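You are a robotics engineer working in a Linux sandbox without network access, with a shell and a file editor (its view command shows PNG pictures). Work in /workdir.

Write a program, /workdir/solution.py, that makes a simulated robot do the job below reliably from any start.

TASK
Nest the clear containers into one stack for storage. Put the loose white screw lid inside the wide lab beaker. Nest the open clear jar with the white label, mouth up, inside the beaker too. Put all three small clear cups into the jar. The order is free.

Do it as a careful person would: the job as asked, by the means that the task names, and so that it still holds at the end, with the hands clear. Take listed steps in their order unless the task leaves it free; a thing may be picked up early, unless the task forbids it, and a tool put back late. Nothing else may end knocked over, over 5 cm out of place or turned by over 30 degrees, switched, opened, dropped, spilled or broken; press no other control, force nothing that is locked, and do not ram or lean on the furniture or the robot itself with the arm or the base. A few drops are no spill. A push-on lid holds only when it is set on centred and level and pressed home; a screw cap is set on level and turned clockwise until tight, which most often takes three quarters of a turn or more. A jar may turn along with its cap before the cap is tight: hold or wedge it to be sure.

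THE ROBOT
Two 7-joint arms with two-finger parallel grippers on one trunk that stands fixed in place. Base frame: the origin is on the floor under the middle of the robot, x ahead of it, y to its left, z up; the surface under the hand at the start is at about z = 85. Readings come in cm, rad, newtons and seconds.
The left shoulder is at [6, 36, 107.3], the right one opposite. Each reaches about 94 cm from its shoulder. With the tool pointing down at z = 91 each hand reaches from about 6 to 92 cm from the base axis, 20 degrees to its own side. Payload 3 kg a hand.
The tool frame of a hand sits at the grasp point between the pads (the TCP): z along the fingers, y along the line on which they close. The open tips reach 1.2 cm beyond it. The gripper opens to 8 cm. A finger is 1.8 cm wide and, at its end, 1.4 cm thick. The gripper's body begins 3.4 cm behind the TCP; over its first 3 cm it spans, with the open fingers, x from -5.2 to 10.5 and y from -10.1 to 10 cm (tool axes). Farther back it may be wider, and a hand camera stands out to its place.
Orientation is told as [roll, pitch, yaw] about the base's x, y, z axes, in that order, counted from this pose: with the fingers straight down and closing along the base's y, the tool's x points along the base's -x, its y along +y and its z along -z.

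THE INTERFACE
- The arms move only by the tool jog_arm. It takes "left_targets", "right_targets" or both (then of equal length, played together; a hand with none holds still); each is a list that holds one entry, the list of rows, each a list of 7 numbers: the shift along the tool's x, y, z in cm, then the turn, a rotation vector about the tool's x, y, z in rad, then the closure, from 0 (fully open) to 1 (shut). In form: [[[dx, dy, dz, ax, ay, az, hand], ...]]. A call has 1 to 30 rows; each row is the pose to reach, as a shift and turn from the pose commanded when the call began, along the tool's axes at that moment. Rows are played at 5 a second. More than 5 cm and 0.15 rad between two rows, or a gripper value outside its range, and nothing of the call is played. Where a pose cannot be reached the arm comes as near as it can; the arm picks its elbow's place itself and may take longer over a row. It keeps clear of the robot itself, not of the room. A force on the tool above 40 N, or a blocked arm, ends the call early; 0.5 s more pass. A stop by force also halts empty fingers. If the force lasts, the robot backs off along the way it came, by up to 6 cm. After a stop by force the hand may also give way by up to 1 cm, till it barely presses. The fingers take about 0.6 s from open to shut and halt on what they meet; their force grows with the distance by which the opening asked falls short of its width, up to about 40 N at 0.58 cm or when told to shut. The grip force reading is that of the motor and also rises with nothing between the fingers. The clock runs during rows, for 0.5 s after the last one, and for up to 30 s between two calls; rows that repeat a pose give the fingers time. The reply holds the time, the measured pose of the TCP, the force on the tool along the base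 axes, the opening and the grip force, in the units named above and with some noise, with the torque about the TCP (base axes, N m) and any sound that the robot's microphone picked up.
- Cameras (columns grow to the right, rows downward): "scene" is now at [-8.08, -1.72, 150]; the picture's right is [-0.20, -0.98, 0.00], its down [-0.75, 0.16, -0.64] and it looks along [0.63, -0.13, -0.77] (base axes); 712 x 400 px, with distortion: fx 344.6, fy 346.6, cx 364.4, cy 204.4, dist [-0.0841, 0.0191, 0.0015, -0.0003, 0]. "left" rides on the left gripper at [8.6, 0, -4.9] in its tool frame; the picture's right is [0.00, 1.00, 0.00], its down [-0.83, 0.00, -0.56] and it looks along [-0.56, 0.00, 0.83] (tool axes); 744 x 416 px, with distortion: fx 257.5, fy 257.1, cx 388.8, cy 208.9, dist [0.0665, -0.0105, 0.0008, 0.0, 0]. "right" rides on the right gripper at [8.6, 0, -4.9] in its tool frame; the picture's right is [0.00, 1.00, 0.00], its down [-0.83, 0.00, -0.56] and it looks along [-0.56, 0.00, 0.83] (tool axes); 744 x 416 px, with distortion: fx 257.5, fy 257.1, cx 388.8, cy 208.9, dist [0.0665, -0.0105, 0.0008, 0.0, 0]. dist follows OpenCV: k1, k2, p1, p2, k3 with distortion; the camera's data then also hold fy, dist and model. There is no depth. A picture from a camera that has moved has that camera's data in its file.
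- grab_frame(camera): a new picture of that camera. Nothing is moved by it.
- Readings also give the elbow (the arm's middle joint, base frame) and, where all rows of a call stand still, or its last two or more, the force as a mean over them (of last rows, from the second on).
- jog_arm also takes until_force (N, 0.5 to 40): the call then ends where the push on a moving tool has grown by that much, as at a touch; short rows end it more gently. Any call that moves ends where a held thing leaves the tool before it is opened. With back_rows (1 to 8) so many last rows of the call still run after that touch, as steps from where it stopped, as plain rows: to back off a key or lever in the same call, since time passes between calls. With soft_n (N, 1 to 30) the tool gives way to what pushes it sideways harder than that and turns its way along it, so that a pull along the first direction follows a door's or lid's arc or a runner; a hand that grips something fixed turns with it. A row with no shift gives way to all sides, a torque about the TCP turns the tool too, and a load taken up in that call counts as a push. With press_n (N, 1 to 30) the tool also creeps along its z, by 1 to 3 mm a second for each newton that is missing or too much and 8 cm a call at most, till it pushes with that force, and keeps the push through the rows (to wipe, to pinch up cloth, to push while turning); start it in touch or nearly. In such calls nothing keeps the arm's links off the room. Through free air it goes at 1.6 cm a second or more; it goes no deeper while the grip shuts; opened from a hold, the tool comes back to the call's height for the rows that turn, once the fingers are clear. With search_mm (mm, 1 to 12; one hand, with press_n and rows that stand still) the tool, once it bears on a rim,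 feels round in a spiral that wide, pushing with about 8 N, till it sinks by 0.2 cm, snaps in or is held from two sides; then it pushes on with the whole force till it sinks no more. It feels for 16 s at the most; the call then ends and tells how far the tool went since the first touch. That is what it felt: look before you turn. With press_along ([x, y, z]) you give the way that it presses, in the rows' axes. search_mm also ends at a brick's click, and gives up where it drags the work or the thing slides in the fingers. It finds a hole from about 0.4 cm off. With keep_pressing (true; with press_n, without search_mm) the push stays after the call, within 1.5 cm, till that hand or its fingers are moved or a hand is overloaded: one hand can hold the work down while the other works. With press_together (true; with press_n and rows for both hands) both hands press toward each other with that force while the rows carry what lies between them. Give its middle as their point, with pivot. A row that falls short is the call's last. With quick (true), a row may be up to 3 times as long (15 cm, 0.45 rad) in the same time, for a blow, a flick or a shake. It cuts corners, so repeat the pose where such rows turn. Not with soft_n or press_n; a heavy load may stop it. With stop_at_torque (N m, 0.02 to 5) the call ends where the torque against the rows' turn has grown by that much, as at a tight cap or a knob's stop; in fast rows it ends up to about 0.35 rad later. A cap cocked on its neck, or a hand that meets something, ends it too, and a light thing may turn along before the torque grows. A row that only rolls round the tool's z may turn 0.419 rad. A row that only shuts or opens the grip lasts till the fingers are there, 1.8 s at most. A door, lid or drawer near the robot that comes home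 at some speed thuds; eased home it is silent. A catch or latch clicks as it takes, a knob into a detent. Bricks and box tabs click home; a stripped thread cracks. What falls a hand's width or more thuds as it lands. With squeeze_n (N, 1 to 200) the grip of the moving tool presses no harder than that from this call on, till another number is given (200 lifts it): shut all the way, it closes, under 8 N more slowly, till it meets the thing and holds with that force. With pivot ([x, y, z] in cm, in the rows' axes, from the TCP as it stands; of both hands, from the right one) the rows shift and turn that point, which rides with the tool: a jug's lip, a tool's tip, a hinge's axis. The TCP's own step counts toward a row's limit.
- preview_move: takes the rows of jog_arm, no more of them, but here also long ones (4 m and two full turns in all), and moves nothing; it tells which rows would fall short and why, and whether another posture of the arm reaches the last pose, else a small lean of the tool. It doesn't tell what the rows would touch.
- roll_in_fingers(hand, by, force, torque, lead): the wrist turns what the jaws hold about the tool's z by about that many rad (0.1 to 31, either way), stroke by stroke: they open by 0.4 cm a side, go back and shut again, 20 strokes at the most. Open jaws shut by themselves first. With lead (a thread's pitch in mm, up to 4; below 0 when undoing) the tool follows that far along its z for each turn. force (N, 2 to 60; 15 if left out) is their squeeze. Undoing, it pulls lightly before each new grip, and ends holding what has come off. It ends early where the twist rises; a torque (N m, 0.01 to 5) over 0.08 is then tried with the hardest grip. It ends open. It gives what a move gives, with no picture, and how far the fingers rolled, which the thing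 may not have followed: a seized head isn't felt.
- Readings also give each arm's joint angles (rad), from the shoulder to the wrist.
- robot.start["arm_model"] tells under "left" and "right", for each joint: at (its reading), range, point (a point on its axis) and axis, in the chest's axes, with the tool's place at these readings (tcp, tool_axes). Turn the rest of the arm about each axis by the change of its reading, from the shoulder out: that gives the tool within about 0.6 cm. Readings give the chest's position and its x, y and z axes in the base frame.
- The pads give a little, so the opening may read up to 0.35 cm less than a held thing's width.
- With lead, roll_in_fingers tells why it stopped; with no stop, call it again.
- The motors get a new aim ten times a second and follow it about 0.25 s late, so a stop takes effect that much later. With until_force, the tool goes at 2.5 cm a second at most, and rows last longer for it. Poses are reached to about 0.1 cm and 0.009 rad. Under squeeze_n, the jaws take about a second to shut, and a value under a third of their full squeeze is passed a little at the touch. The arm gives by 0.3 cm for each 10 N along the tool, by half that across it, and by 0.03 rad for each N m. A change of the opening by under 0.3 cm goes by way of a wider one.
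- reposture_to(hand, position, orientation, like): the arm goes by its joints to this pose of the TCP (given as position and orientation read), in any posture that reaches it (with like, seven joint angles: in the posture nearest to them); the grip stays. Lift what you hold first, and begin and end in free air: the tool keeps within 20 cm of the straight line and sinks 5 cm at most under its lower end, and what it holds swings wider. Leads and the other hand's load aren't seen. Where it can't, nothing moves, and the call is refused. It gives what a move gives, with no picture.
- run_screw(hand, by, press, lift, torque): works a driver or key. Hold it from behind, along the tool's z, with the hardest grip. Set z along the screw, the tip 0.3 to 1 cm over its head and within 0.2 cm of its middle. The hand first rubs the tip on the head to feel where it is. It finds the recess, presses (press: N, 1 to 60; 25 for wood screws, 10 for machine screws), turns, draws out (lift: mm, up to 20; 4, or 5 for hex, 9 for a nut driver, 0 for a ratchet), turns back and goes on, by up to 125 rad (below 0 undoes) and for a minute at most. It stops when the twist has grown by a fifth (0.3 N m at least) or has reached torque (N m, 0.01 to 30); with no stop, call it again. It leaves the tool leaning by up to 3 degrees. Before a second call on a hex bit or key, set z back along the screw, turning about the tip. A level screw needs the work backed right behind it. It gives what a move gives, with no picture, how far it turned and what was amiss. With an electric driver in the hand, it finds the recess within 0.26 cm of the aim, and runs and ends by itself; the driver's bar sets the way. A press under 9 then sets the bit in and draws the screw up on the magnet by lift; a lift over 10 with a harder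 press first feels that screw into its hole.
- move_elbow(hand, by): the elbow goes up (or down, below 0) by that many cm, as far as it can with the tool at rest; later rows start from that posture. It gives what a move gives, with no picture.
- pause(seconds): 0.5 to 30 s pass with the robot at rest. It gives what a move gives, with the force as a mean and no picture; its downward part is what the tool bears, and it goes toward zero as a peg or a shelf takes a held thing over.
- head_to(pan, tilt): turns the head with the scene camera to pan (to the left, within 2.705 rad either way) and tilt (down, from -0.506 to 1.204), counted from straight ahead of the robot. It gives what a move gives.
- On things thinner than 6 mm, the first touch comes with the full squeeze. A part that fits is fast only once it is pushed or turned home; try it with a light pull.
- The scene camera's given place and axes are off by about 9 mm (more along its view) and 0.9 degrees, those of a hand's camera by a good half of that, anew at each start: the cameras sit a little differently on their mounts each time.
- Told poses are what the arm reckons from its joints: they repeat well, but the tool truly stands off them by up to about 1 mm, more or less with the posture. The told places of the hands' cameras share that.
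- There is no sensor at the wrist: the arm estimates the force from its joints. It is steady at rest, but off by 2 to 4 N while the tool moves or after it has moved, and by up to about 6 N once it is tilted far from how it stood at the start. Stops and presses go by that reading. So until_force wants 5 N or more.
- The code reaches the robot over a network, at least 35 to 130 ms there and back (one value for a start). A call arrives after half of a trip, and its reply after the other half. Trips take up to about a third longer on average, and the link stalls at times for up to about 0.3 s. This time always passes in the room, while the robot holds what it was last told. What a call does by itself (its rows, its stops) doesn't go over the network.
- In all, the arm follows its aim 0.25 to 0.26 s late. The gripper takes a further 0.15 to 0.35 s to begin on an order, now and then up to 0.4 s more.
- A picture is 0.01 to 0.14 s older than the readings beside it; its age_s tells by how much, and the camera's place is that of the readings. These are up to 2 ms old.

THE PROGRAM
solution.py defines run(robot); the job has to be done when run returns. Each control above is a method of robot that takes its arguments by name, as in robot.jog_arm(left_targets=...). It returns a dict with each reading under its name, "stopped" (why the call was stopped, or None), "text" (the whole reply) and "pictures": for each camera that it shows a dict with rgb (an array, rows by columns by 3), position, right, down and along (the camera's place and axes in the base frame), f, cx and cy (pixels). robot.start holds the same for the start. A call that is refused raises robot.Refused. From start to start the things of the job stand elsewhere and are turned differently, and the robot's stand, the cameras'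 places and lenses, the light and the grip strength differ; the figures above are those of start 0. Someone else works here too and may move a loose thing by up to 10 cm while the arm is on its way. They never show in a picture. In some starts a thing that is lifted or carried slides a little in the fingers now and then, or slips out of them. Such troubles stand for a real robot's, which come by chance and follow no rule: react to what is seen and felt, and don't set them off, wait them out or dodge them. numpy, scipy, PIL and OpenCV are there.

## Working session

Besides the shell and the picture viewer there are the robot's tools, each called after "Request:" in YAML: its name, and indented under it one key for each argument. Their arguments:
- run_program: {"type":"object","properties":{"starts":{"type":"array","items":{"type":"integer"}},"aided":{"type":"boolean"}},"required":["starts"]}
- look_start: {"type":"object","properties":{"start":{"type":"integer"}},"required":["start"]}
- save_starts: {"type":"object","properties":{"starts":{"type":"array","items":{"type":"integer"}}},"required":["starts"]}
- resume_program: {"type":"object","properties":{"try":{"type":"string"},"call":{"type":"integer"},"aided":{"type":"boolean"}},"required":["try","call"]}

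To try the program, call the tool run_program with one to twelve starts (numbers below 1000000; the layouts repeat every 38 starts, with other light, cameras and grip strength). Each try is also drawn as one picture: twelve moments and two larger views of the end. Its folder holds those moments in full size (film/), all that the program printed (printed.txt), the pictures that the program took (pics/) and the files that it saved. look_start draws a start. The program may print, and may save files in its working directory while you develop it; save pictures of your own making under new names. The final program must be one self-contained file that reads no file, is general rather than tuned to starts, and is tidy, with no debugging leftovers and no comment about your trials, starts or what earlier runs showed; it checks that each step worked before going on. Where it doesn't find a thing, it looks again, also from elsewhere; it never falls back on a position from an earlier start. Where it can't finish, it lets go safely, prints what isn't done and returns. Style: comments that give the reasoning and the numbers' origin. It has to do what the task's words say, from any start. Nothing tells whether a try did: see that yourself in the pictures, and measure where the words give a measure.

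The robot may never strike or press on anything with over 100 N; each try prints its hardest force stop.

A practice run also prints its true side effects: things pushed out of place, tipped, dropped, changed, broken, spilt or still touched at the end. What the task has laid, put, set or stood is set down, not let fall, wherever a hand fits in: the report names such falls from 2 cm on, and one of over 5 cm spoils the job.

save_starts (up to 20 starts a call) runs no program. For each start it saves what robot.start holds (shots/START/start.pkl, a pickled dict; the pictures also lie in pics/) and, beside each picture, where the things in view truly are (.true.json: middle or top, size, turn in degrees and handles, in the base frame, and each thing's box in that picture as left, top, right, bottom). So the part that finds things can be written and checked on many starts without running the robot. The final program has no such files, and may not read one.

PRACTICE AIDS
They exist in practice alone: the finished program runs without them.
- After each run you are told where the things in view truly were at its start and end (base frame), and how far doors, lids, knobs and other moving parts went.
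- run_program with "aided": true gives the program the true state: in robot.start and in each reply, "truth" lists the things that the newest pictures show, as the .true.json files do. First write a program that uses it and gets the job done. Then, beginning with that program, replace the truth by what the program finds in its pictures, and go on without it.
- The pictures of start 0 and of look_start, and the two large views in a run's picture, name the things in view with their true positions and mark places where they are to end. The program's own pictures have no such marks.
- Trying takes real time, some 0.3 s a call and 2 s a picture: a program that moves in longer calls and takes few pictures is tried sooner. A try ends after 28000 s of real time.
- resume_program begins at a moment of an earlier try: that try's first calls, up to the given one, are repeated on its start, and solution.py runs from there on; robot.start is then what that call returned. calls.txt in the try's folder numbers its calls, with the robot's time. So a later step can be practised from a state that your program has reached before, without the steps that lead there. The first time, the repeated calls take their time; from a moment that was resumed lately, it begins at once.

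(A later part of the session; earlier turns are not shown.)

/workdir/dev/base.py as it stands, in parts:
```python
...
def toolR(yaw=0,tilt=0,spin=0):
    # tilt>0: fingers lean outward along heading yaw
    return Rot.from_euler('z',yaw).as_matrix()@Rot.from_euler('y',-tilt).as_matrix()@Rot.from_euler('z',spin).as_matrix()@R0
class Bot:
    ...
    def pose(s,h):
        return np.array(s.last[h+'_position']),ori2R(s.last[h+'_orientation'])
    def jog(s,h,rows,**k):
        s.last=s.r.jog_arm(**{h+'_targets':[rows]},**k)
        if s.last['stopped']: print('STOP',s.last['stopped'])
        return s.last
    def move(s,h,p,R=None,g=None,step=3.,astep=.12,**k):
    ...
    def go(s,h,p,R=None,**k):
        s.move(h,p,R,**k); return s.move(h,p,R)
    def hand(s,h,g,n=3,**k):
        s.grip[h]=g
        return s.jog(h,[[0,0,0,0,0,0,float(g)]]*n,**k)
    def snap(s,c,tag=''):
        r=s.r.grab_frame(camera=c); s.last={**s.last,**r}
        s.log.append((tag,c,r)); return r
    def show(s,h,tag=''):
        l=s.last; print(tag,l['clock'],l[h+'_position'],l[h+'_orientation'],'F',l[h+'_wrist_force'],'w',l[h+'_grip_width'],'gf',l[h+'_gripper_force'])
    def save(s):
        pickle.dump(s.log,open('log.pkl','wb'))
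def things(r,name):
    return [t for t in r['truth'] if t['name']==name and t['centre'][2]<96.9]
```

Request:
run_program:
  starts: [0]
  aided: true

```text
start 0: the program ran to its end; ended at 121 s after 93 calls; force stops 0; side effects: none; picture: runs/004_start0/film.png
truly, at the start (base frame, cm): lid middle [66.0, -8.0, 85.7], turned -90.0 degrees; lab beaker middle [64.4, 3.3, 89.7], turned 13.0 degrees; nozzle tip jar middle [63.0, 15.6, 89.4], turned -175.0 degrees; purge cup middle [70.9, 13.1, 87.0], turned -77.0 degrees; purge cup middle [72.5, -24.1, 87.0], turned 103.0 degrees; purge cup middle [72.9, -13.2, 87.0], turned 37.0 degrees; lid middle [91.0, -12.0, 97.3], turned -90.0 degrees; sponge middle [81.0, -26.0, 86.6]; nozzle tip middle [79.0, 23.0, 86.5], turned -90.0 degrees; nozzle tip middle [79.0, 19.5, 86.5], turned -90.0 degrees; lab balance tare button middle [89.4, 26.0, 91.1], slid to -0.0 (shut 0.0, open 0.2); alcohol bottle middle [91.0, -12.0, 91.4], turned -90.0 degrees; pre-inked stamp middle [79.5, 47.0, 88.7], turned -85.0 degrees; nozzle tip middle [79.0, 16.0, 86.5], turned -90.0 degrees; lot card middle [72.0, 50.0, 85.0], turned -86.0 degrees; nozzle tip middle [79.0, 12.5, 86.5], turned -90.0 degrees
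truly, at the end (base frame, cm): lid middle [64.4, 3.2, 86.1], turned 180.0 degrees; lab beaker middle [64.4, 3.3, 89.7], turned 13.0 degrees; nozzle tip jar middle [64.4, 3.2, 91.3], turned -175.0 degrees; purge cup middle [70.9, 13.1, 87.0], turned -77.0 degrees; purge cup middle [64.4, 3.2, 96.6], turned 102.0 degrees; purge cup middle [64.4, 3.2, 93.9], turned 36.0 degrees; nozzle tip middle [79.0, 12.5, 86.5], turned -90.0 degrees; nozzle tip middle [79.0, 16.0, 86.5], turned -90.0 degrees; nozzle tip middle [79.0, 19.5, 86.5], turned -90.0 degrees; lid middle [91.0, -12.0, 97.3], turned -90.0 degrees; nozzle tip middle [79.0, 23.0, 86.5], turned -90.0 degrees; alcohol bottle middle [91.0, -12.0, 91.4], turned -90.0 degrees; white print button middle [99.0, 3.5, 96.6], slid to -0.0 (shut 0.0, open 0.4); lab balance tare button middle [89.4, 26.0, 91.1], slid to -0.0 (shut 0.0, open 0.2); printer power switch middle [102.5, 9.5, 97.0], turned to 90.0 degrees (shut 0.0, open 90.0); sponge middle [81.0, -26.0, 86.6]
truly, parts that move: lab balance tare button slides from 0 (shut) to 2 (open) mm: -0 at the start, -0 to -0 on the way, -0 at the end; degreaser spray bottle trigger turns from 0 (shut) to 20 (open) degrees: -0 at the start, -0 to -0 on the way, -0 at the end; white print button slides from 0 (shut) to 4 (open) mm: -0 at the start, -0 to -0 on the way, -0 at the end; printer power switch turns from 0 (shut) to 90 (open) degrees: 90 at the start, 90 to 90 on the way, 90 at the end; lab balance side door slides from 0 (shut) to 108 (open) mm: 0 at the start, 0 to 0 on the way, 0 at the end
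]
gripped 84.6 [65.99, -7.97, 86.6] [0.002, 0.002, 1.574] F [-0.6, -0.7, -0.4] w 5.12 gf 12.4
lifted 87.5 [65.98, -7.98, 104.0] [0.001, 0.002, 1.567] F [-1.7, 0.5, 0.6] w 5.12 gf 12.3
      lid [66.1, -8.1, 103.2] 0 [102.4, 103.9]
      lab beaker [64.4, 3.3, 89.7] 0 [85.0, 94.5]
      nozzle tip jar [63.0, 15.6, 89.4] 0 [85.0, 93.8]
      purge cup [70.9, 13.1, 87.0] 0 [85.0, 89.0]
      purge cup [63.0, 15.6, 94.7] 1 [92.7, 96.8]
      purge cup [63.0, 15.6, 92.0] 1 [90.0, 94.1]
down 96.5 [64.35, 3.24, 95.9] [-0.007, 0.003, 0.0] F [0.0, 0.7, 0.3] w 5.12 gf 11.6
      lid [64.4, 3.2, 94.9] 0 [94.1, 95.6]
      lab beaker [64.4, 3.3, 89.7] 0 [85.0, 94.5]
      nozzle tip jar [63.0, 15.6, 89.4] 0 [85.0, 93.8]
      purge cup [70.9, 13.1, 87.0] 0 [85.0, 89.0]
      purge cup [63.0, 15.6, 94.7] 1 [92.7, 96.8]
      purge cup [63.0, 15.6, 92.0] 1 [90.0, 94.1]
[]
      lid [64.4, 3.2, 86.1] 0 [85.4, 86.9]
      lab beaker [64.4, 3.3, 89.7] 0 [85.0, 94.5]
      nozzle tip jar [63.0, 15.6, 89.4] 0 [85.0, 93.8]
      purge cup [70.9, 13.1, 87.0] 0 [85.0, 89.0]
      purge cup [63.0, 15.6, 94.7] 1 [92.7, 96.8]
      purge cup [63.0, 15.6, 92.0] 1 [90.0, 94.1]
gripped 108.2 [62.96, 15.61, 94.21] [0.005, 0.0, -0.002] F [0.7, 0.7, -0.9] w 4.58 gf 18.8
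lifted 110.5 [63.04, 15.54, 103.97] [-0.004, 0.002, -0.002] F [-0.5, 1.5, -0.6] w 4.58 gf 18.3
      lid [64.4, 3.2, 86.1] 0 [85.4, 86.9]
      lab beaker [64.4, 3.3, 89.7] 0 [85.0, 94.5]
      nozzle tip jar [63.0, 15.4, 99.2] 0 [94.7, 103.6]
      purge cup [70.9, 13.1, 87.0] 0 [85.0, 89.0]
      purge cup [63.0, 15.5, 104.5] 0 [102.4, 106.5]
      purge cup [63.1, 15.5, 101.8] 0 [99.7, 103.8]
STOP stopped in row 7 (right hand): the force on the tool changed by as much as was asked; the commanded pose now lies on the row's line, as far along as the tool got
down 118.2 [64.48, 3.31, 96.1] [0.0, -0.002, 0.0] F [-0.1, 1.4, 1.4] w 4.58 gf 18.3
      lid [64.4, 3.2, 86.1] 0 [85.4, 86.9]
      lab beaker [64.4, 3.3, 89.7] 0 [85.0, 94.5]
      nozzle tip jar [64.5, 3.3, 91.3] 0 [86.9, 95.7]
      purge cup [70.9, 13.1, 87.0] 0 [85.0, 89.0]
      purge cup [64.5, 3.3, 96.6] 0 [94.6, 98.6]
      purge cup [64.5, 3.3, 93.9] 0 [91.9, 95.9]
      lid [64.4, 3.2, 86.1] 0 [85.4, 86.9]
      lab beaker [64.4, 3.3, 89.7] 0 [85.0, 94.5]
      nozzle tip jar [64.4, 3.2, 91.3] 0 [86.9, 95.7]
      purge cup [70.9, 13.1, 87.0] 0 [85.0, 89.0]
      purge cup [64.4, 3.2, 96.6] 1 [94.6, 98.7]
      purge cup [64.4, 3.2, 93.9] 1 [91.9, 95.9]
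```

```bash
cd /workdir; head -90 runs/004_start0/printed.txt; cat > dev/mont.py <<'E'
import cv2,numpy as np,glob,sys
d=sys.argv[1]; a=int(sys.argv[2]); n=int(sys.argv[3]); cols=int(sys.argv[4]) if len(sys.argv)>4 else 2
pat=sys.argv[5] if len(sys.argv)>5 else '*'
fs=sorted(f for f in glob.glob(d+'/pics/'+pat+'.png') if not f.split('/')[-1].startswith('000'))
print(len(fs)); fs=fs[a:a+n] if a>=0 else fs[a:][:n]
W=1488//cols; H=W*416//744
ims=[]
for f in fs:
    im=cv2.resize(cv2.imread(f),(W,H),interpolation=cv2.INTER_AREA); cv2.putText(im,f.split('/')[-1],(3,14),0,.5,(0,255,255),1); ims.append(im)
while len(ims)%cols: ims.append(ims[0]*0)
cv2.imwrite('v/m.png',np.vstack([np.hstack(ims[i:i+cols]) for i in range(0,len(ims),cols)]))
E
python3 dev/mont.py runs/004_start0 0 15 3
```

```text
gripped 11.2 [72.46, -24.06, 89.36] [-0.002, -0.002, 0.0] F [0.2, 0.2, 0.9] w 3.75 gf 5.0
lifted 13.9 [72.55, -24.08, 103.99] [-0.003, 0.002, 0.001] F [0.1, -0.6, -0.8] w 3.75 gf 5.1
      lid [66.0, -8.0, 85.7] 0 [85.0, 86.5]
      lab beaker [64.4, 3.3, 89.7] 0 [85.0, 94.5]
      nozzle tip jar [63.0, 15.6, 89.4] 0 [85.0, 93.8]
      purge cup [70.9, 13.1, 87.0] 0 [85.0, 89.0]
      purge cup [72.5, -24.1, 101.7] 1 [99.6, 103.7]
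      purge cup [72.9, -13.2, 87.0] 0 [85.0, 89.0]
STOP stopped in row 6 (right hand): the force on the tool changed by as much as was asked; the commanded pose now lies on the row's line, as far along as the tool got
down 20.3 [72.95, -13.13, 91.88] [-0.003, -0.002, -0.002] F [-0.3, 0.2, 0.7] w 3.75 gf 4.4
      lid [66.0, -8.0, 85.7] 0 [85.0, 86.5]
      lab beaker [64.4, 3.3, 89.7] 0 [85.0, 94.5]
      nozzle tip jar [63.0, 15.6, 89.4] 0 [85.0, 93.8]
      purge cup [70.9, 13.1, 87.0] 0 [85.0, 89.0]
      purge cup [73.0, -13.2, 89.7] 0 [87.7, 91.8]
      purge cup [73.0, -13.2, 87.2] 0 [85.1, 89.2]
[]
      lid [66.0, -8.0, 85.7] 0 [85.0, 86.5]
      lab beaker [64.4, 3.3, 89.7] 0 [85.0, 94.5]
      nozzle tip jar [63.0, 15.6, 89.4] 0 [85.0, 93.8]
      purge cup [70.9, 13.1, 87.0] 0 [85.0, 89.0]
      purge cup [72.9, -13.2, 89.6] 0 [87.6, 91.6]
      purge cup [73.0, -13.2, 87.0] 0 [85.0, 89.0]
gripped 36.6 [70.53, 11.95, 92.93] [-0.004, 0.003, -1.539] F [-1.1, -0.6, -1.1] w 0.0 gf 31.1
lifted 38.2 [70.51, 12.01, 93.18] [-0.002, 0.003, -1.539] F [-0.8, -0.2, -0.9] w 0.0 gf 31.1
      lid [66.0, -8.0, 85.7] 0 [85.0, 86.5]
      lab beaker [64.4, 3.3, 89.7] 0 [85.0, 94.5]
      nozzle tip jar [63.0, 15.6, 89.4] 0 [85.0, 93.8]
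      purge cup [70.9, 13.1, 87.0] 0 [85.0, 89.0]
      purge cup [72.9, -13.2, 89.6] 0 [87.6, 91.6]
      purge cup [73.0, -13.2, 87.0] 0 [85.0, 89.0]
STOP stopped in row 7 (right hand): the force on the tool changed by as much as was asked; the commanded pose now lies on the row's line, as far along as the tool got
down 46.5 [72.99, -13.17, 92.49] [0.0, 0.004, 0.0] F [-0.9, -0.2, 0.8] w 0.0 gf 30.7
      lid [66.0, -8.0, 85.7] 0 [85.0, 86.5]
      lab beaker [64.4, 3.3, 89.7] 0 [85.0, 94.5]
      nozzle tip jar [63.0, 15.6, 89.4] 0 [85.0, 93.8]
      purge cup [70.9, 13.1, 87.0] 0 [85.0, 89.0]
      purge cup [73.0, -13.2, 89.6] 0 [87.6, 91.6]
      purge cup [73.0, -13.2, 87.0] 0 [85.0, 89.1]
[]
      lid [66.0, -8.0, 85.7] 0 [85.0, 86.5]
      lab beaker [64.4, 3.3, 89.7] 0 [85.0, 94.5]
      nozzle tip jar [63.0, 15.6, 89.4] 0 [85.0, 93.8]
      purge cup [70.9, 13.1, 87.0] 0 [85.0, 89.0]
      purge cup [73.0, -13.0, 89.6] 0 [87.6, 91.7]
      purge cup [73.0, -13.0, 87.0] 0 [85.0, 89.0]
gripped 59.6 [72.93, -13.17, 89.7] [0.0, -0.002, 0.0] F [0.4, -0.4, -0.2] w 3.76 gf 5.6
lifted 62.3 [72.94, -13.37, 104.02] [0.003, 0.002, -0.002] F [-1.4, 0.2, 0.7] w 3.76 gf 6.4
      lid [66.0, -8.0, 85.7] 0 [85.0, 86.5]
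      lab beaker [64.4, 3.3, 89.7] 0 [85.0, 94.5]
      nozzle tip jar [63.0, 15.6, 89.4] 0 [85.0, 93.8]
      purge cup [70.9, 13.1, 87.0] 0 [85.0, 89.0]
      purge cup [73.1, -13.4, 104.0] 0 [102.0, 106.0]
      purge cup [73.1, -13.4, 101.3] 0 [99.3, 103.4]
down 70.3 [62.95, 15.65, 95.26] [0.003, 0.004, 0.0] F [-0.2, 0.0, 0.0] w 3.76 gf 6.2
      lid [66.0, -8.0, 85.7] 0 [85.0, 86.5]
      lab beaker [64.4, 3.3, 89.7] 0 [85.0, 94.5]
      nozzle tip jar [63.0, 15.6, 89.4] 0 [85.0, 93.8]
      purge cup [70.9, 13.1, 87.0] 0 [85.0, 89.0]
      purge cup [63.1, 15.6, 95.3] 0 [93.3, 97.3]
      purge cup [63.1, 15.6, 92.6] 0 [90.6, 94.6]
[]
      lid [66.0, -8.0, 85.7] 0 [85.0, 86.5]
      lab beaker [64.4, 3.3, 89.7] 0 [85.0, 94.5]
      nozzle tip jar [63.0, 15.6, 89.4] 0 [85.0, 93.8]
      purge cup [70.9, 13.1, 87.0] 0 [85.0, 89.0]
      purge cup [63.0, 15.6, 94.7] 1 [92.7, 96.8]
      purge cup [63.0, 15.6, 92.0] 1 [90.0, 94.1]
gripped 84.6 [65.99, -7.97, 86.6] [0.002, 0.002, 1.574] F [-0.6, -0.7, -0.4] w 5.12 gf 12.4
lifted 87.5 [65.98, -7.98, 104.0] [0.001, 0.002, 1.567] F [-1.7, 0.5, 0.6] w 5.12 gf 12.3
      lid [66.1, -8.1, 103.2] 0 [102.4, 103.9]
      lab beaker [64.4, 3.3, 89.7] 0 [85.0, 94.5]
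      nozzle tip jar [63.0, 15.6, 89.4] 0 [85.0, 93.8]
      purge cup [70.9, 13.1, 87.0] 0 [85.0, 89.0]
      purge cup [63.0, 15.6, 94.7] 1 [92.7, 96.8]
      purge cup [63.0, 15.6, 92.0] 1 [90.0, 94.1]
down 96.5 [64.35, 3.24, 95.9] [-0.007, 0.003, 0.0] F [0.0, 0.7, 0.3] w 5.12 gf 11.6
      lid [64.4, 3.2, 94.9] 0 [94.1, 95.6]
      lab beaker [64.4, 3.3, 89.7] 0 [85.0, 94.5]
      nozzle tip jar [63.0, 15.6, 89.4] 0 [85.0, 93.8]
      purge cup [70.9, 13.1, 87.0] 0 [85.0, 89.0]
      purge cup [63.0, 15.6, 94.7] 1 [92.7, 96.8]
      purge cup [63.0, 15.6, 92.0] 1 [90.0, 94.1]
[]
      lid [64.4, 3.2, 86.1] 0 [85.4, 86.9]
      lab beaker [64.4, 3.3, 89.7] 0 [85.0, 94.5]
      nozzle tip jar [63.0, 15.6, 89.4] 0 [85.0, 93.8]
      purge cup [70.9, 13.1, 87.0] 0 [85.0, 89.0]
      purge cup [63.0, 15.6, 94.7] 1 [92.7, 96.8]
      purge cup [63.0, 15.6, 92.0] 1 [90.0, 94.1]
15
```

View /workdir/v/m.png

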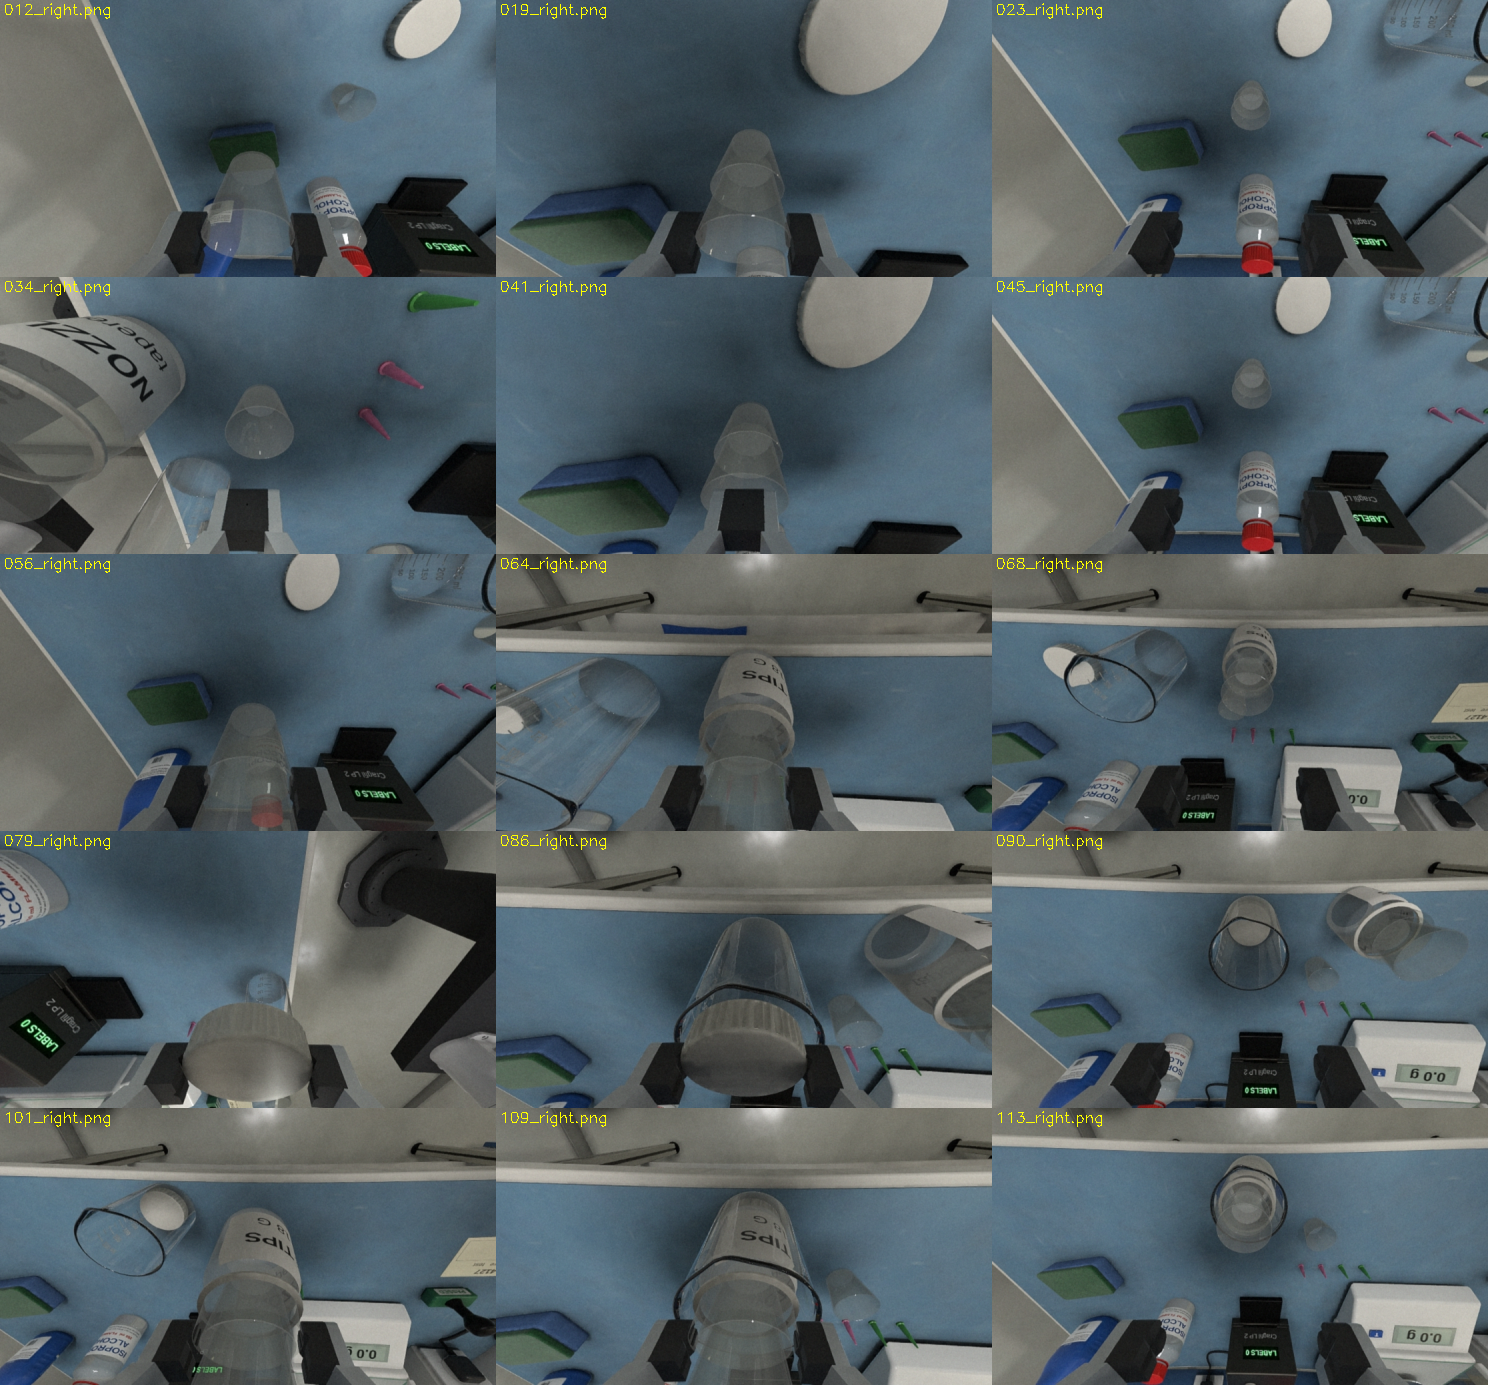

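```bash
cd /workdir; cat > dev/e3.py <<'E'
def pr(b,h='right'):
    r=b.snap(h)
    for t in r['truth']:
        if t['name'] in('nozzle tip jar','purge cup') and t['centre'][0]<88: print('     ',t['name'],t['centre'],t.get('tilt'),t.get('yaw'),t.get('foot_top_z'))
def run(robot):
    b=Bot(robot); h='right'
    b.move('left',[55,40,122],toolR())
    R=toolR()
    def pick(p,z,R,sq=8,pre=0.):
        b.move(h,[*p,104],R,g=pre); b.go(h,[*p,z+5],R); b.go(h,[*p,z],R,step=1.5)
        b.hand(h,1.,squeeze_n=sq); b.show(h,'gripped')
        b.move(h,[*p,z+3],R,step=1); b.move(h,[*p,104],R); b.show(h,'lifted')
    def place(p,z,R,g):
        b.go(h,[*p,104],R); b.go(h,[*p,z+3],R); b.move(h,[*p,z],R,step=.5,until_force=6); b.show(h,'down')
        r=b.hand(h,g,n=5); print(r['text'][:200]); b.move(h,[*p,100],R); pr(b)
    J=[63,15.6]
    for c in ([72.5,-24.1],[72.9,-13.2]):
        pick(c,89.6,R,pre=.2); place(J,95.2,R,.35)
        b.hand(h,1.,squeeze_n=200)
        b.go(h,[*J,96],R)
        for z in np.arange(95.6,92.5,-.2):
            r=b.move(h,[*J,z],R,until_force=15); r=b.last=robot.pause(seconds=.5); b.show(h,'push %.1f'%z)
            if r[h+'_wrist_force'][2]>12: break
        pr(b)
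        b.move(h,[*J,104],R); pr(b)
    b.save()
E
cat dev/base.py dev/e3.py > solution.py
```

```text
(no output)
```

Request:
run_program:
  starts: [0]
  aided: true

```text
start 0: the program ran to its end; ended at 123 s after 109 calls; force stops 4, the hardest at 58 N; side effects: none; picture: runs/005_start0/film.png
truly, at the start (base frame, cm): lid middle [66.0, -8.0, 85.7], turned -90.0 degrees; lab beaker middle [64.4, 3.3, 89.7], turned 13.0 degrees; nozzle tip jar middle [63.0, 15.6, 89.4], turned -175.0 degrees; purge cup middle [70.9, 13.1, 87.0], turned -77.0 degrees; purge cup middle [72.5, -24.1, 87.0], turned 103.0 degrees; purge cup middle [72.9, -13.2, 87.0], turned 37.0 degrees; lid middle [91.0, -12.0, 97.3], turned -90.0 degrees; sponge middle [81.0, -26.0, 86.6]; nozzle tip middle [79.0, 23.0, 86.5], turned -90.0 degrees; nozzle tip middle [79.0, 19.5, 86.5], turned -90.0 degrees; lab balance tare button middle [89.4, 26.0, 91.1], slid to -0.0 (shut 0.0, open 0.2); alcohol bottle middle [91.0, -12.0, 91.4], turned -90.0 degrees; pre-inked stamp middle [79.5, 47.0, 88.7], turned -85.0 degrees; nozzle tip middle [79.0, 16.0, 86.5], turned -90.0 degrees; lot card middle [72.0, 50.0, 85.0], turned -86.0 degrees; nozzle tip middle [79.0, 12.5, 86.5], turned -90.0 degrees
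truly, at the end (base frame, cm): lid middle [66.0, -8.0, 85.7], turned -90.0 degrees; lab beaker middle [64.4, 3.3, 89.7], turned 13.0 degrees; nozzle tip jar middle [63.1, 15.4, 89.4], turned 147.0 degrees; purge cup middle [70.9, 13.1, 87.0], turned -77.0 degrees; purge cup middle [63.1, 15.8, 87.4], turned 68.0 degrees; purge cup middle [73.1, -13.1, 87.0], turned 36.0 degrees; nozzle tip middle [79.0, 16.0, 86.5], turned -90.0 degrees; nozzle tip middle [79.0, 12.5, 86.5], turned -90.0 degrees; nozzle tip middle [79.0, 19.5, 86.5], turned -90.0 degrees; nozzle tip middle [79.0, 23.0, 86.5], turned -90.0 degrees; lab balance tare button middle [89.4, 26.0, 91.1], slid to -0.0 (shut 0.0, open 0.2); lab balance side door middle [101.3, 21.8, 104.2], slid to 0.0 (shut 0.0, open 10.8); pre-inked stamp middle [79.5, 47.0, 88.7], turned -85.0 degrees; lid middle [91.0, -12.0, 97.3], turned -90.0 degrees; lot card middle [72.0, 50.0, 85.0], turned -86.0 degrees; printer power switch middle [102.5, 9.5, 97.0], turned to 90.0 degrees (shut 0.0, open 90.0)
truly, parts that move: lab balance tare button slides from 0 (shut) to 2 (open) mm: -0 at the start, -0 to -0 on the way, -0 at the end; degreaser spray bottle trigger turns from 0 (shut) to 20 (open) degrees: -0 at the start, -0 to -0 on the way, -0 at the end; white print button slides from 0 (shut) to 4 (open) mm: -0 at the start, -0 to -0 on the way, -0 at the end; lab balance side door slides from 0 (shut) to 108 (open) mm: 0 at the start, 0 to 0 on the way, 0 at the end; printer power switch turns from 0 (shut) to 90 (open) degrees: 90 at the start, 90 to 90 on the way, 90 at the end
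9] [-0.002, 0.004, 0.004] F [-1.0, -0.1, -1.9] w 0.0 gf 0.0
down 81.6 [63.04, 15.63, 95.22] [0.002, 0.002, -0.003] F [-1.3, -0.8, -0.2] w 0.0 gf 0.1
clock: 88.0
left_position: [54.97, 40.01, 122.03]
left_orientation: [0.0, 0.0, 0.002]
left_wrist_force: [1.1, 1.1, 1.0]
left_mean force: [0.72, 1.01, -0.12]
left_moment: [-0.16, -0.04, -0.06]
left_gri
      nozzle tip jar [63.0, 15.6, 96.3] 1 178.0 [91.9, 100.8]
      purge cup [70.9, 13.1, 87.0] 0 -77.0 [85.0, 89.0]
      purge cup [62.9, 15.6, 97.3] 5 98.0 [95.1, 99.5]
      purge cup [73.1, -13.1, 87.0] 0 36.0 [85.0, 89.0]
push 95.6 94.2 [63.03, 15.59, 95.59] [0.005, -0.002, -0.004] F [-0.8, 0.4, 0.1] w 0.0 gf 31.2
push 95.4 96.0 [63.02, 15.6, 95.38] [-0.003, 0.0, -0.003] F [-1.3, 0.6, -0.2] w 0.0 gf 30.7
push 95.2 97.9 [62.99, 15.62, 95.21] [0.002, -0.001, 0.004] F [1.3, 0.8, 0.4] w 0.0 gf 31.0
push 95.0 99.7 [62.98, 15.63, 95.01] [0.002, -0.002, 0.004] F [-0.6, 0.2, -0.3] w 0.0 gf 31.7
push 94.8 101.5 [62.96, 15.5, 94.8] [0.002, -0.002, -0.005] F [0.1, 0.6, -0.2] w 0.0 gf 31.3
push 94.6 103.4 [63.04, 15.67, 94.63] [-0.004, 0.005, 0.004] F [0.2, 0.4, 0.8] w 0.0 gf 30.7
push 94.4 105.2 [63.02, 15.55, 94.35] [-0.004, 0.005, -0.005] F [0.1, 0.0, 0.2] w 0.0 gf 31.3
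push 94.2 107.2 [63.01, 15.63, 94.21] [0.005, -0.005, 0.003] F [0.1, 0.8, -0.6] w 0.0 gf 31.0
push 94.0 109.0 [63.0, 15.63, 94.04] [0.0, 0.0, -0.002] F [-0.1, 0.2, 0.0] w 0.0 gf 31.0
push 93.8 110.9 [62.99, 15.55, 93.81] [0.0, 0.0, -0.002] F [-1.3, 0.6, 0.5] w 0.0 gf 31.3
push 93.6 112.7 [62.99, 15.64, 93.57] [0.0, 0.0, -0.002] F [0.4, -1.2, -0.1] w 0.0 gf 31.2
push 93.4 114.5 [62.97, 15.59, 93.41] [0.0, 0.0, 0.007] F [0.1, 0.5, -0.1] w 0.0 gf 31.0
push 93.2 116.4 [63.06, 15.57, 93.19] [0.0, 0.0, -0.002] F [-0.6, 0.5, -0.8] w 0.0 gf 31.3
push 93.0 118.2 [62.97, 15.6, 92.99] [0.0, 0.0, -0.002] F [1.2, 0.6, 0.5] w 0.0 gf 31.4
push 92.8 120.0 [62.97, 15.58, 92.81] [0.0, 0.0, -0.002] F [0.3, -0.8, 0.1] w 0.0 gf 31.1
push 92.6 121.9 [63.1, 15.68, 92.65] [0.002, 0.0, 0.007] F [-1.5, -0.3, 2.0] w 0.0 gf 30.8
      nozzle tip jar [63.2, 15.5, 89.4] 1 147.0 [85.0, 93.9]
      purge cup [70.9, 13.1, 87.0] 0 -77.0 [85.0, 89.0]
      purge cup [63.1, 15.9, 87.5] 1 68.0 [85.4, 89.5]
      purge cup [73.1, -13.1, 87.0] 0 36.0 [85.0, 89.0]
      nozzle tip jar [63.1, 15.4, 89.4] 0 147.0 [85.0, 93.8]
      purge cup [70.9, 13.1, 87.0] 0 -77.0 [85.0, 89.0]
      purge cup [63.1, 15.8, 87.4] 0 68.0 [85.4, 89.4]
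      purge cup [73.1, -13.1, 87.0] 0 36.0 [85.0, 89.0]
```

```bash
cd /workdir; cat runs/005_start0/printed.txt
```

```text
gripped 11.4 [72.53, -24.1, 89.58] [0.0, 0.003, 0.0] F [-0.6, 0.3, 2.0] w 3.76 gf 5.5
lifted 14.2 [72.45, -24.1, 104.01] [-0.002, -0.002, 0.0] F [-0.8, 0.4, 0.4] w 3.76 gf 5.5
down 22.2 [62.98, 15.57, 95.12] [0.003, -0.003, 0.007] F [-0.1, 0.2, 0.2] w 3.76 gf 5.1
clock: 24.2
left_position: [55.0, 40.04, 122.01]
left_orientation: [0.0, 0.0, 0.002]
left_wrist_force: [-0.3, 2.0, -0.6]
left_mean force: [-0.46, 1.77, -0.53]
left_moment: [-0.2, -0.15, -0.11]
left_gr
      nozzle tip jar [63.0, 15.6, 89.4] 0 -175.0 [85.0, 93.8]
      purge cup [70.9, 13.1, 87.0] 0 -77.0 [85.0, 89.0]
      purge cup [63.0, 15.6, 92.0] 1 105.0 [89.9, 94.0]
      purge cup [72.9, -13.2, 87.0] 0 37.0 [85.0, 89.0]
push 95.6 30.5 [62.97, 15.61, 95.62] [0.0, -0.003, -0.005] F [0.0, 0.8, -0.2] w 0.0 gf 29.1
push 95.4 32.3 [62.97, 15.62, 95.41] [0.0, -0.003, -0.005] F [-0.7, 0.0, -0.4] w 0.0 gf 28.8
push 95.2 34.1 [62.99, 15.61, 95.2] [-0.009, -0.002, 0.003] F [-1.2, 0.2, -0.5] w 0.0 gf 28.5
push 95.0 36.0 [63.02, 15.61, 95.01] [0.002, 0.004, 0.004] F [-0.4, -0.7, 0.8] w 0.0 gf 28.8
push 94.8 37.8 [63.02, 15.59, 94.85] [0.002, -0.002, -0.004] F [-0.8, 0.6, 1.8] w 0.0 gf 28.4
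push 94.6 39.7 [63.01, 15.64, 94.7] [0.002, -0.004, -0.004] F [-1.0, 0.3, 4.0] w 0.0 gf 28.0
push 94.4 41.5 [63.04, 15.59, 94.55] [0.0, 0.001, 0.007] F [-0.8, -0.1, 5.0] w 0.0 gf 28.9
push 94.2 43.3 [62.99, 15.61, 94.2] [0.004, 0.0, -0.002] F [-1.6, -0.2, 5.4] w 0.0 gf 29.5
push 94.0 45.3 [62.99, 15.59, 93.8] [-0.005, 0.0, -0.002] F [-1.1, 2.0, 2.9] w 0.0 gf 29.0
push 93.8 47.1 [62.99, 15.58, 93.78] [-0.005, 0.0, -0.002] F [-1.3, 1.9, 2.0] w 0.0 gf 28.1
push 93.6 49.0 [62.99, 15.6, 93.63] [0.005, -0.002, 0.007] F [-0.6, 0.7, 3.5] w 0.0 gf 28.7
push 93.4 50.8 [63.02, 15.61, 93.39] [0.0, 0.007, -0.002] F [-1.3, 0.9, 4.8] w 0.0 gf 28.2
push 93.2 52.6 [62.98, 15.61, 93.28] [0.0, -0.002, -0.002] F [-0.3, 0.2, 4.1] w 0.0 gf 28.7
push 93.0 55.2 [63.01, 15.58, 92.83] [-0.002, -0.002, -0.002] F [-0.7, 0.3, 0.1] w 0.0 gf 28.5
push 92.8 57.8 [62.99, 15.59, 92.74] [-0.002, -0.002, -0.002] F [-0.6, 0.1, 0.1] w 0.0 gf 28.8
push 92.6 59.7 [63.02, 15.57, 92.64] [0.0, 0.007, 0.007] F [-0.2, -0.7, -0.2] w 0.0 gf 28.2
      nozzle tip jar [63.1, 15.6, 89.4] 0 -175.0 [85.0, 93.8]
      purge cup [70.9, 13.1, 87.0] 0 -77.0 [85.0, 89.0]
      purge cup [62.9, 15.6, 90.0] 6 105.0 [87.7, 92.2]
      purge cup [72.9, -13.2, 87.0] 0 37.0 [85.0, 89.0]
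      nozzle tip jar [63.0, 15.6, 100.3] 1 -175.0 [95.9, 104.7]
      purge cup [70.9, 13.1, 87.0] 0 -77.0 [85.0, 89.0]
      purge cup [62.8, 15.6, 101.3] 6 105.0 [99.0, 103.5]
      purge cup [72.9, -13.2, 87.0] 0 37.0 [85.0, 89.0]
STOP stopped in row 1 (right hand): the force on the tool passed its limit at 58 N (the readings are from after the stop); the commanded pose is now the measured one
STOP stopped in row 4 (right hand): the force on the tool passed its limit at 56 N (the readings are from after the stop); the commanded pose is now the measured one
STOP stopped in row 3 (right hand): the force on the tool passed its limit at 45 N (the readings are from after the stop); the commanded pose is now the measured one
gripped 71.1 [73.7, -12.94, 96.55] [0.014, -0.035, 0.004] F [-1.1, 0.2, 5.3] w 0.0 gf 0.0
STOP stopped in row 5 (right hand): the force on the tool passed its limit at 49 N (the readings are from after the stop); the commanded pose is now the measured one
lifted 74.1 [72.82, -13.23, 103.9] [-0.002, 0.004, 0.004] F [-1.0, -0.1, -1.9] w 0.0 gf 0.0
down 81.6 [63.04, 15.63, 95.22] [0.002, 0.002, -0.003] F [-1.3, -0.8, -0.2] w 0.0 gf 0.1
clock: 88.0
left_position: [54.97, 40.01, 122.03]
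left_orientation: [0.0, 0.0, 0.002]
left_wrist_force: [1.1, 1.1, 1.0]
left_mean force: [0.72, 1.01, -0.12]
left_moment: [-0.16, -0.04, -0.06]
left_gri
      nozzle tip jar [63.0, 15.6, 96.3] 1 178.0 [91.9, 100.8]
      purge cup [70.9, 13.1, 87.0] 0 -77.0 [85.0, 89.0]
      purge cup [62.9, 15.6, 97.3] 5 98.0 [95.1, 99.5]
      purge cup [73.1, -13.1, 87.0] 0 36.0 [85.0, 89.0]
push 95.6 94.2 [63.03, 15.59, 95.59] [0.005, -0.002, -0.004] F [-0.8, 0.4, 0.1] w 0.0 gf 31.2
push 95.4 96.0 [63.02, 15.6, 95.38] [-0.003, 0.0, -0.003] F [-1.3, 0.6, -0.2] w 0.0 gf 30.7
push 95.2 97.9 [62.99, 15.62, 95.21] [0.002, -0.001, 0.004] F [1.3, 0.8, 0.4] w 0.0 gf 31.0
push 95.0 99.7 [62.98, 15.63, 95.01] [0.002, -0.002, 0.004] F [-0.6, 0.2, -0.3] w 0.0 gf 31.7
push 94.8 101.5 [62.96, 15.5, 94.8] [0.002, -0.002, -0.005] F [0.1, 0.6, -0.2] w 0.0 gf 31.3
push 94.6 103.4 [63.04, 15.67, 94.63] [-0.004, 0.005, 0.004] F [0.2, 0.4, 0.8] w 0.0 gf 30.7
push 94.4 105.2 [63.02, 15.55, 94.35] [-0.004, 0.005, -0.005] F [0.1, 0.0, 0.2] w 0.0 gf 31.3
push 94.2 107.2 [63.01, 15.63, 94.21] [0.005, -0.005, 0.003] F [0.1, 0.8, -0.6] w 0.0 gf 31.0
push 94.0 109.0 [63.0, 15.63, 94.04] [0.0, 0.0, -0.002] F [-0.1, 0.2, 0.0] w 0.0 gf 31.0
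push 93.8 110.9 [62.99, 15.55, 93.81] [0.0, 0.0, -0.002] F [-1.3, 0.6, 0.5] w 0.0 gf 31.3
push 93.6 112.7 [62.99, 15.64, 93.57] [0.0, 0.0, -0.002] F [0.4, -1.2, -0.1] w 0.0 gf 31.2
push 93.4 114.5 [62.97, 15.59, 93.41] [0.0, 0.0, 0.007] F [0.1, 0.5, -0.1] w 0.0 gf 31.0
push 93.2 116.4 [63.06, 15.57, 93.19] [0.0, 0.0, -0.002] F [-0.6, 0.5, -0.8] w 0.0 gf 31.3
push 93.0 118.2 [62.97, 15.6, 92.99] [0.0, 0.0, -0.002] F [1.2, 0.6, 0.5] w 0.0 gf 31.4
push 92.8 120.0 [62.97, 15.58, 92.81] [0.0, 0.0, -0.002] F [0.3, -0.8, 0.1] w 0.0 gf 31.1
push 92.6 121.9 [63.1, 15.68, 92.65] [0.002, 0.0, 0.007] F [-1.5, -0.3, 2.0] w 0.0 gf 30.8
      nozzle tip jar [63.2, 15.5, 89.4] 1 147.0 [85.0, 93.9]
      purge cup [70.9, 13.1, 87.0] 0 -77.0 [85.0, 89.0]
      purge cup [63.1, 15.9, 87.5] 1 68.0 [85.4, 89.5]
      purge cup [73.1, -13.1, 87.0] 0 36.0 [85.0, 89.0]
      nozzle tip jar [63.1, 15.4, 89.4] 0 147.0 [85.0, 93.8]
      purge cup [70.9, 13.1, 87.0] 0 -77.0 [85.0, 89.0]
      purge cup [63.1, 15.8, 87.4] 0 68.0 [85.4, 89.4]
      purge cup [73.1, -13.1, 87.0] 0 36.0 [85.0, 89.0]
```

```bash
cd /workdir; cat > dev/e4.py <<'E'
def pr(b,h='right'):
    r=b.snap(h)
    for t in r['truth']:
        if t['name'] in('nozzle tip jar','purge cup','lid') and t['centre'][0]<88: print('     ',t['name'],t['centre'],t.get('tilt'),t.get('yaw'),t.get('foot_top_z'))
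    return r
def run(robot):
    b=Bot(robot); h='right'
    b.move('left',[55,40,122],toolR())
    R=toolR()
    def pick(h,p,z,R,sq=8,pre=0.):
        b.move(h,[*p,106],R,g=pre); b.go(h,[*p,z+5],R); b.go(h,[*p,z],R,step=1.5)
        b.hand(h,1.,squeeze_n=sq); b.show(h,'gripped')
        b.move(h,[*p,z+3],R,step=1); b.move(h,[*p,106],R); b.show(h,'lifted')
    def place(h,p,z,R,g):
        b.go(h,[*p,106],R); b.go(h,[*p,z+3],R); b.move(h,[*p,z],R,step=.5,until_force=6); b.show(h,'down')
        r=b.hand(h,g,n=5); print([l for l in r['text'].split('\n') if not l.startswith(('left_','right_','chest','head'))]); b.move(h,[*p,104],R); pr(b,h)
    B=[64.4,3.3]
    pick(h,[66,-8],87.1,toolR(0,0,np.pi/2),sq=15)
    place(h,B,95.9,R,.15)
    pick(h,[63,15.6],94.1,R,sq=20)
    b.move(h,[63,15.6,107],R); b.go(h,[64.4,3.3,107],R)
    b.go(h,[64.4,3.3,99],R); b.move(h,[64.4,3.3,95.6],R,step=.5,until_force=6); b.show(h,'down')
    b.hand(h,0.1); b.move(h,[64.4,3.3,106],R); r=pr(b)
    J=things(r,'nozzle tip jar')[0]['centre'][:2]
    pick(h,[72.5,-24.1],89.65,R,sq=15,pre=.2); place(h,J,97.2,R,.35)
    def push(h,z0):
        b.go(h,[*J,106],R); b.go(h,[*J,z0+.5],R); pr(b,h)
        for z in np.arange(z0,97.1,-.3):
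            p,_=b.pose(h)
            r=b.jog(h,[[0,0,.3,0,0,0,1.]]*4); print('push %.1f'%z,r[h+'_position'],r[h+'_mean force'],r[h+'_grip_width'])
            if r[h+'_mean force'][2]>16: break
        pr(b,h)
        b.hand(h,.35,n=4); b.move(h,[*J,104],R); pr(b,h)
    pick(h,[72.9,-13.2],89.65,R,sq=15,pre=.2); push(h,100.9)
    for i in range(2):
        robot.pause(seconds=30); pr(b)
    b.move(h,[55,-30,115],R)
    h='left'
    pick(h,[70.9,13.1],89.65,toolR(-0.6),sq=15,pre=.2); push(h,100.9)
    b.save()
E
cat dev/base.py dev/e4.py > solution.py
```

```text
(no output)
```

Request:
run_program:
  starts: [0]
  aided: true

```text
start 0: the program ran to its end; ended at 220 s after 115 calls; force stops 0; side effects: none; picture: runs/006_start0/film.png
truly, at the start (base frame, cm): lid middle [66.0, -8.0, 85.7], turned -90.0 degrees; lab beaker middle [64.4, 3.3, 89.7], turned 13.0 degrees; nozzle tip jar middle [63.0, 15.6, 89.4], turned -175.0 degrees; purge cup middle [70.9, 13.1, 87.0], turned -77.0 degrees; purge cup middle [72.5, -24.1, 87.0], turned 103.0 degrees; purge cup middle [72.9, -13.2, 87.0], turned 37.0 degrees; lid middle [91.0, -12.0, 97.3], turned -90.0 degrees; sponge middle [81.0, -26.0, 86.6]; nozzle tip middle [79.0, 23.0, 86.5], turned -90.0 degrees; nozzle tip middle [79.0, 19.5, 86.5], turned -90.0 degrees; lab balance tare button middle [89.4, 26.0, 91.1], slid to -0.0 (shut 0.0, open 0.2); alcohol bottle middle [91.0, -12.0, 91.4], turned -90.0 degrees; pre-inked stamp middle [79.5, 47.0, 88.7], turned -85.0 degrees; nozzle tip middle [79.0, 16.0, 86.5], turned -90.0 degrees; lot card middle [72.0, 50.0, 85.0], turned -86.0 degrees; nozzle tip middle [79.0, 12.5, 86.5], turned -90.0 degrees
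truly, at the end (base frame, cm): lid middle [64.0, 2.6, 86.1], turned 174.0 degrees; lab beaker middle [63.8, 2.6, 89.7], turned 15.0 degrees; nozzle tip jar middle [63.8, 2.6, 91.3], turned -173.0 degrees; purge cup middle [70.9, 13.1, 87.0], turned -77.0 degrees; purge cup middle [63.7, 3.0, 89.3], turned 112.0 degrees; purge cup middle [80.2, -7.5, 87.0], turned 39.0 degrees; nozzle tip middle [79.0, 12.5, 86.5], turned -90.0 degrees; nozzle tip middle [79.0, 16.0, 86.5], turned -90.0 degrees; nozzle tip middle [79.0, 19.5, 86.5], turned -90.0 degrees; nozzle tip middle [79.0, 23.0, 86.5], turned -90.0 degrees; lid middle [91.0, -12.0, 97.3], turned -90.0 degrees; alcohol bottle middle [91.0, -12.0, 91.4], turned -90.0 degrees; white print button middle [99.0, 3.5, 96.6], slid to -0.0 (shut 0.0, open 0.4); lab balance tare button middle [89.4, 26.0, 91.1], slid to -0.0 (shut 0.0, open 0.2); sponge middle [81.0, -26.0, 86.6]; printer power switch middle [102.5, 9.5, 97.0], turned to 90.0 degrees (shut 0.0, open 90.0)
truly, parts that move: lab balance tare button slides from 0 (shut) to 2 (open) mm: -0 at the start, -0 to -0 on the way, -0 at the end; degreaser spray bottle trigger turns from 0 (shut) to 20 (open) degrees: -0 at the start, -0 to -0 on the way, -0 at the end; white print button slides from 0 (shut) to 4 (open) mm: -0 at the start, -0 to -0 on the way, -0 at the end; printer power switch turns from 0 (shut) to 90 (open) degrees: 90 at the start, 90 to 90 on the way, 90 at the end; lab balance side door slides from 0 (shut) to 108 (open) mm: 0 at the start, 0 to 0 on the way, 0 at the end
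jar [64.3, 3.3, 91.3] 0 -175.0 [86.9, 95.7]
      purge cup [70.9, 13.1, 87.0] 0 -77.0 [85.0, 89.0]
      purge cup [64.2, 3.7, 89.3] 0 111.0 [87.3, 91.3]
      purge cup [80.2, -7.5, 87.0] 0 39.0 [85.0, 89.0]
      lid [64.6, 3.2, 86.1] 0 173.0 [85.4, 86.9]
      nozzle tip jar [64.3, 3.3, 91.3] 0 -175.0 [86.9, 95.7]
      purge cup [70.9, 13.1, 87.0] 0 -77.0 [85.0, 89.0]
      purge cup [64.2, 3.7, 89.3] 0 111.0 [87.3, 91.3]
      purge cup [80.2, -7.5, 87.0] 0 39.0 [85.0, 89.0]
      lid [64.6, 3.2, 86.1] 0 173.0 [85.4, 86.9]
      nozzle tip jar [64.3, 3.3, 91.3] 0 -175.0 [86.9, 95.7]
      purge cup [70.9, 13.1, 87.0] 0 -77.0 [85.0, 89.0]
      purge cup [64.2, 3.7, 89.3] 0 111.0 [87.3, 91.3]
      purge cup [80.2, -7.5, 87.0] 0 39.0 [85.0, 89.0]
gripped 191.9 [71.15, 13.02, 90.67] [-0.042, -0.01, -0.6] F [-2.0, 1.4, 33.3] w 0.0 gf 23.3
lifted 194.4 [70.54, 12.54, 105.12] [0.047, 0.014, -0.604] F [-1.3, 1.3, -1.1] w 0.0 gf 23.4
      lid [64.0, 2.6, 86.1] 0 174.0 [85.4, 86.9]
      nozzle tip jar [63.8, 2.6, 91.3] 0 -173.0 [86.9, 95.7]
      purge cup [70.9, 13.1, 87.0] 0 -77.0 [85.0, 89.0]
      purge cup [63.7, 3.0, 89.3] 0 112.0 [87.3, 91.3]
      purge cup [80.2, -7.5, 87.0] 0 39.0 [85.0, 89.0]
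push 100.9 [64.31, 3.26, 101.15] [-0.54, 0.68, 0.46] 0.0
push 100.6 [64.31, 3.3, 100.82] [0.34, 1.42, 0.49] 0.0
push 100.3 [64.33, 3.28, 100.5] [0.31, 2.06, 0.17] 0.0
push 100.0 [64.33, 3.28, 100.22] [0.03, 1.2, -0.03] 0.0
push 99.7 [64.33, 3.29, 99.92] [-0.99, 1.15, -0.17] 0.0
push 99.4 [64.35, 3.28, 99.59] [-0.68, -0.04, -1.33] 0.0
push 99.1 [64.36, 3.28, 99.27] [-0.81, 1.03, -0.09] 0.0
push 98.8 [64.38, 3.26, 99.01] [-1.26, 1.88, 1.09] 0.0
push 98.5 [64.35, 3.27, 98.71] [-1.15, 0.79, 0.65] 0.0
push 98.2 [64.37, 3.27, 98.38] [-0.44, -0.36, 0.93] 0.0
push 97.9 [64.32, 3.26, 98.06] [-1.12, 1.14, -0.59] 0.0
push 97.6 [64.33, 3.26, 97.81] [-1.38, 1.67, 0.01] 0.0
push 97.3 [64.33, 3.27, 97.49] [-1.06, 1.96, -0.89] 0.0
      lid [64.0, 2.6, 86.1] 0 174.0 [85.4, 86.9]
      nozzle tip jar [63.8, 2.6, 91.3] 0 -173.0 [86.9, 95.7]
      purge cup [70.9, 13.1, 87.0] 0 -77.0 [85.0, 89.0]
      purge cup [63.7, 3.0, 89.3] 0 112.0 [87.3, 91.3]
      purge cup [80.2, -7.5, 87.0] 0 39.0 [85.0, 89.0]
      lid [64.0, 2.6, 86.1] 0 174.0 [85.4, 86.9]
      nozzle tip jar [63.8, 2.6, 91.3] 0 -173.0 [86.9, 95.7]
      purge cup [70.9, 13.1, 87.0] 0 -77.0 [85.0, 89.0]
      purge cup [63.7, 3.0, 89.3] 0 112.0 [87.3, 91.3]
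      purge cup [80.2, -7.5, 87.0] 0 39.0 [85.0, 89.0]
```

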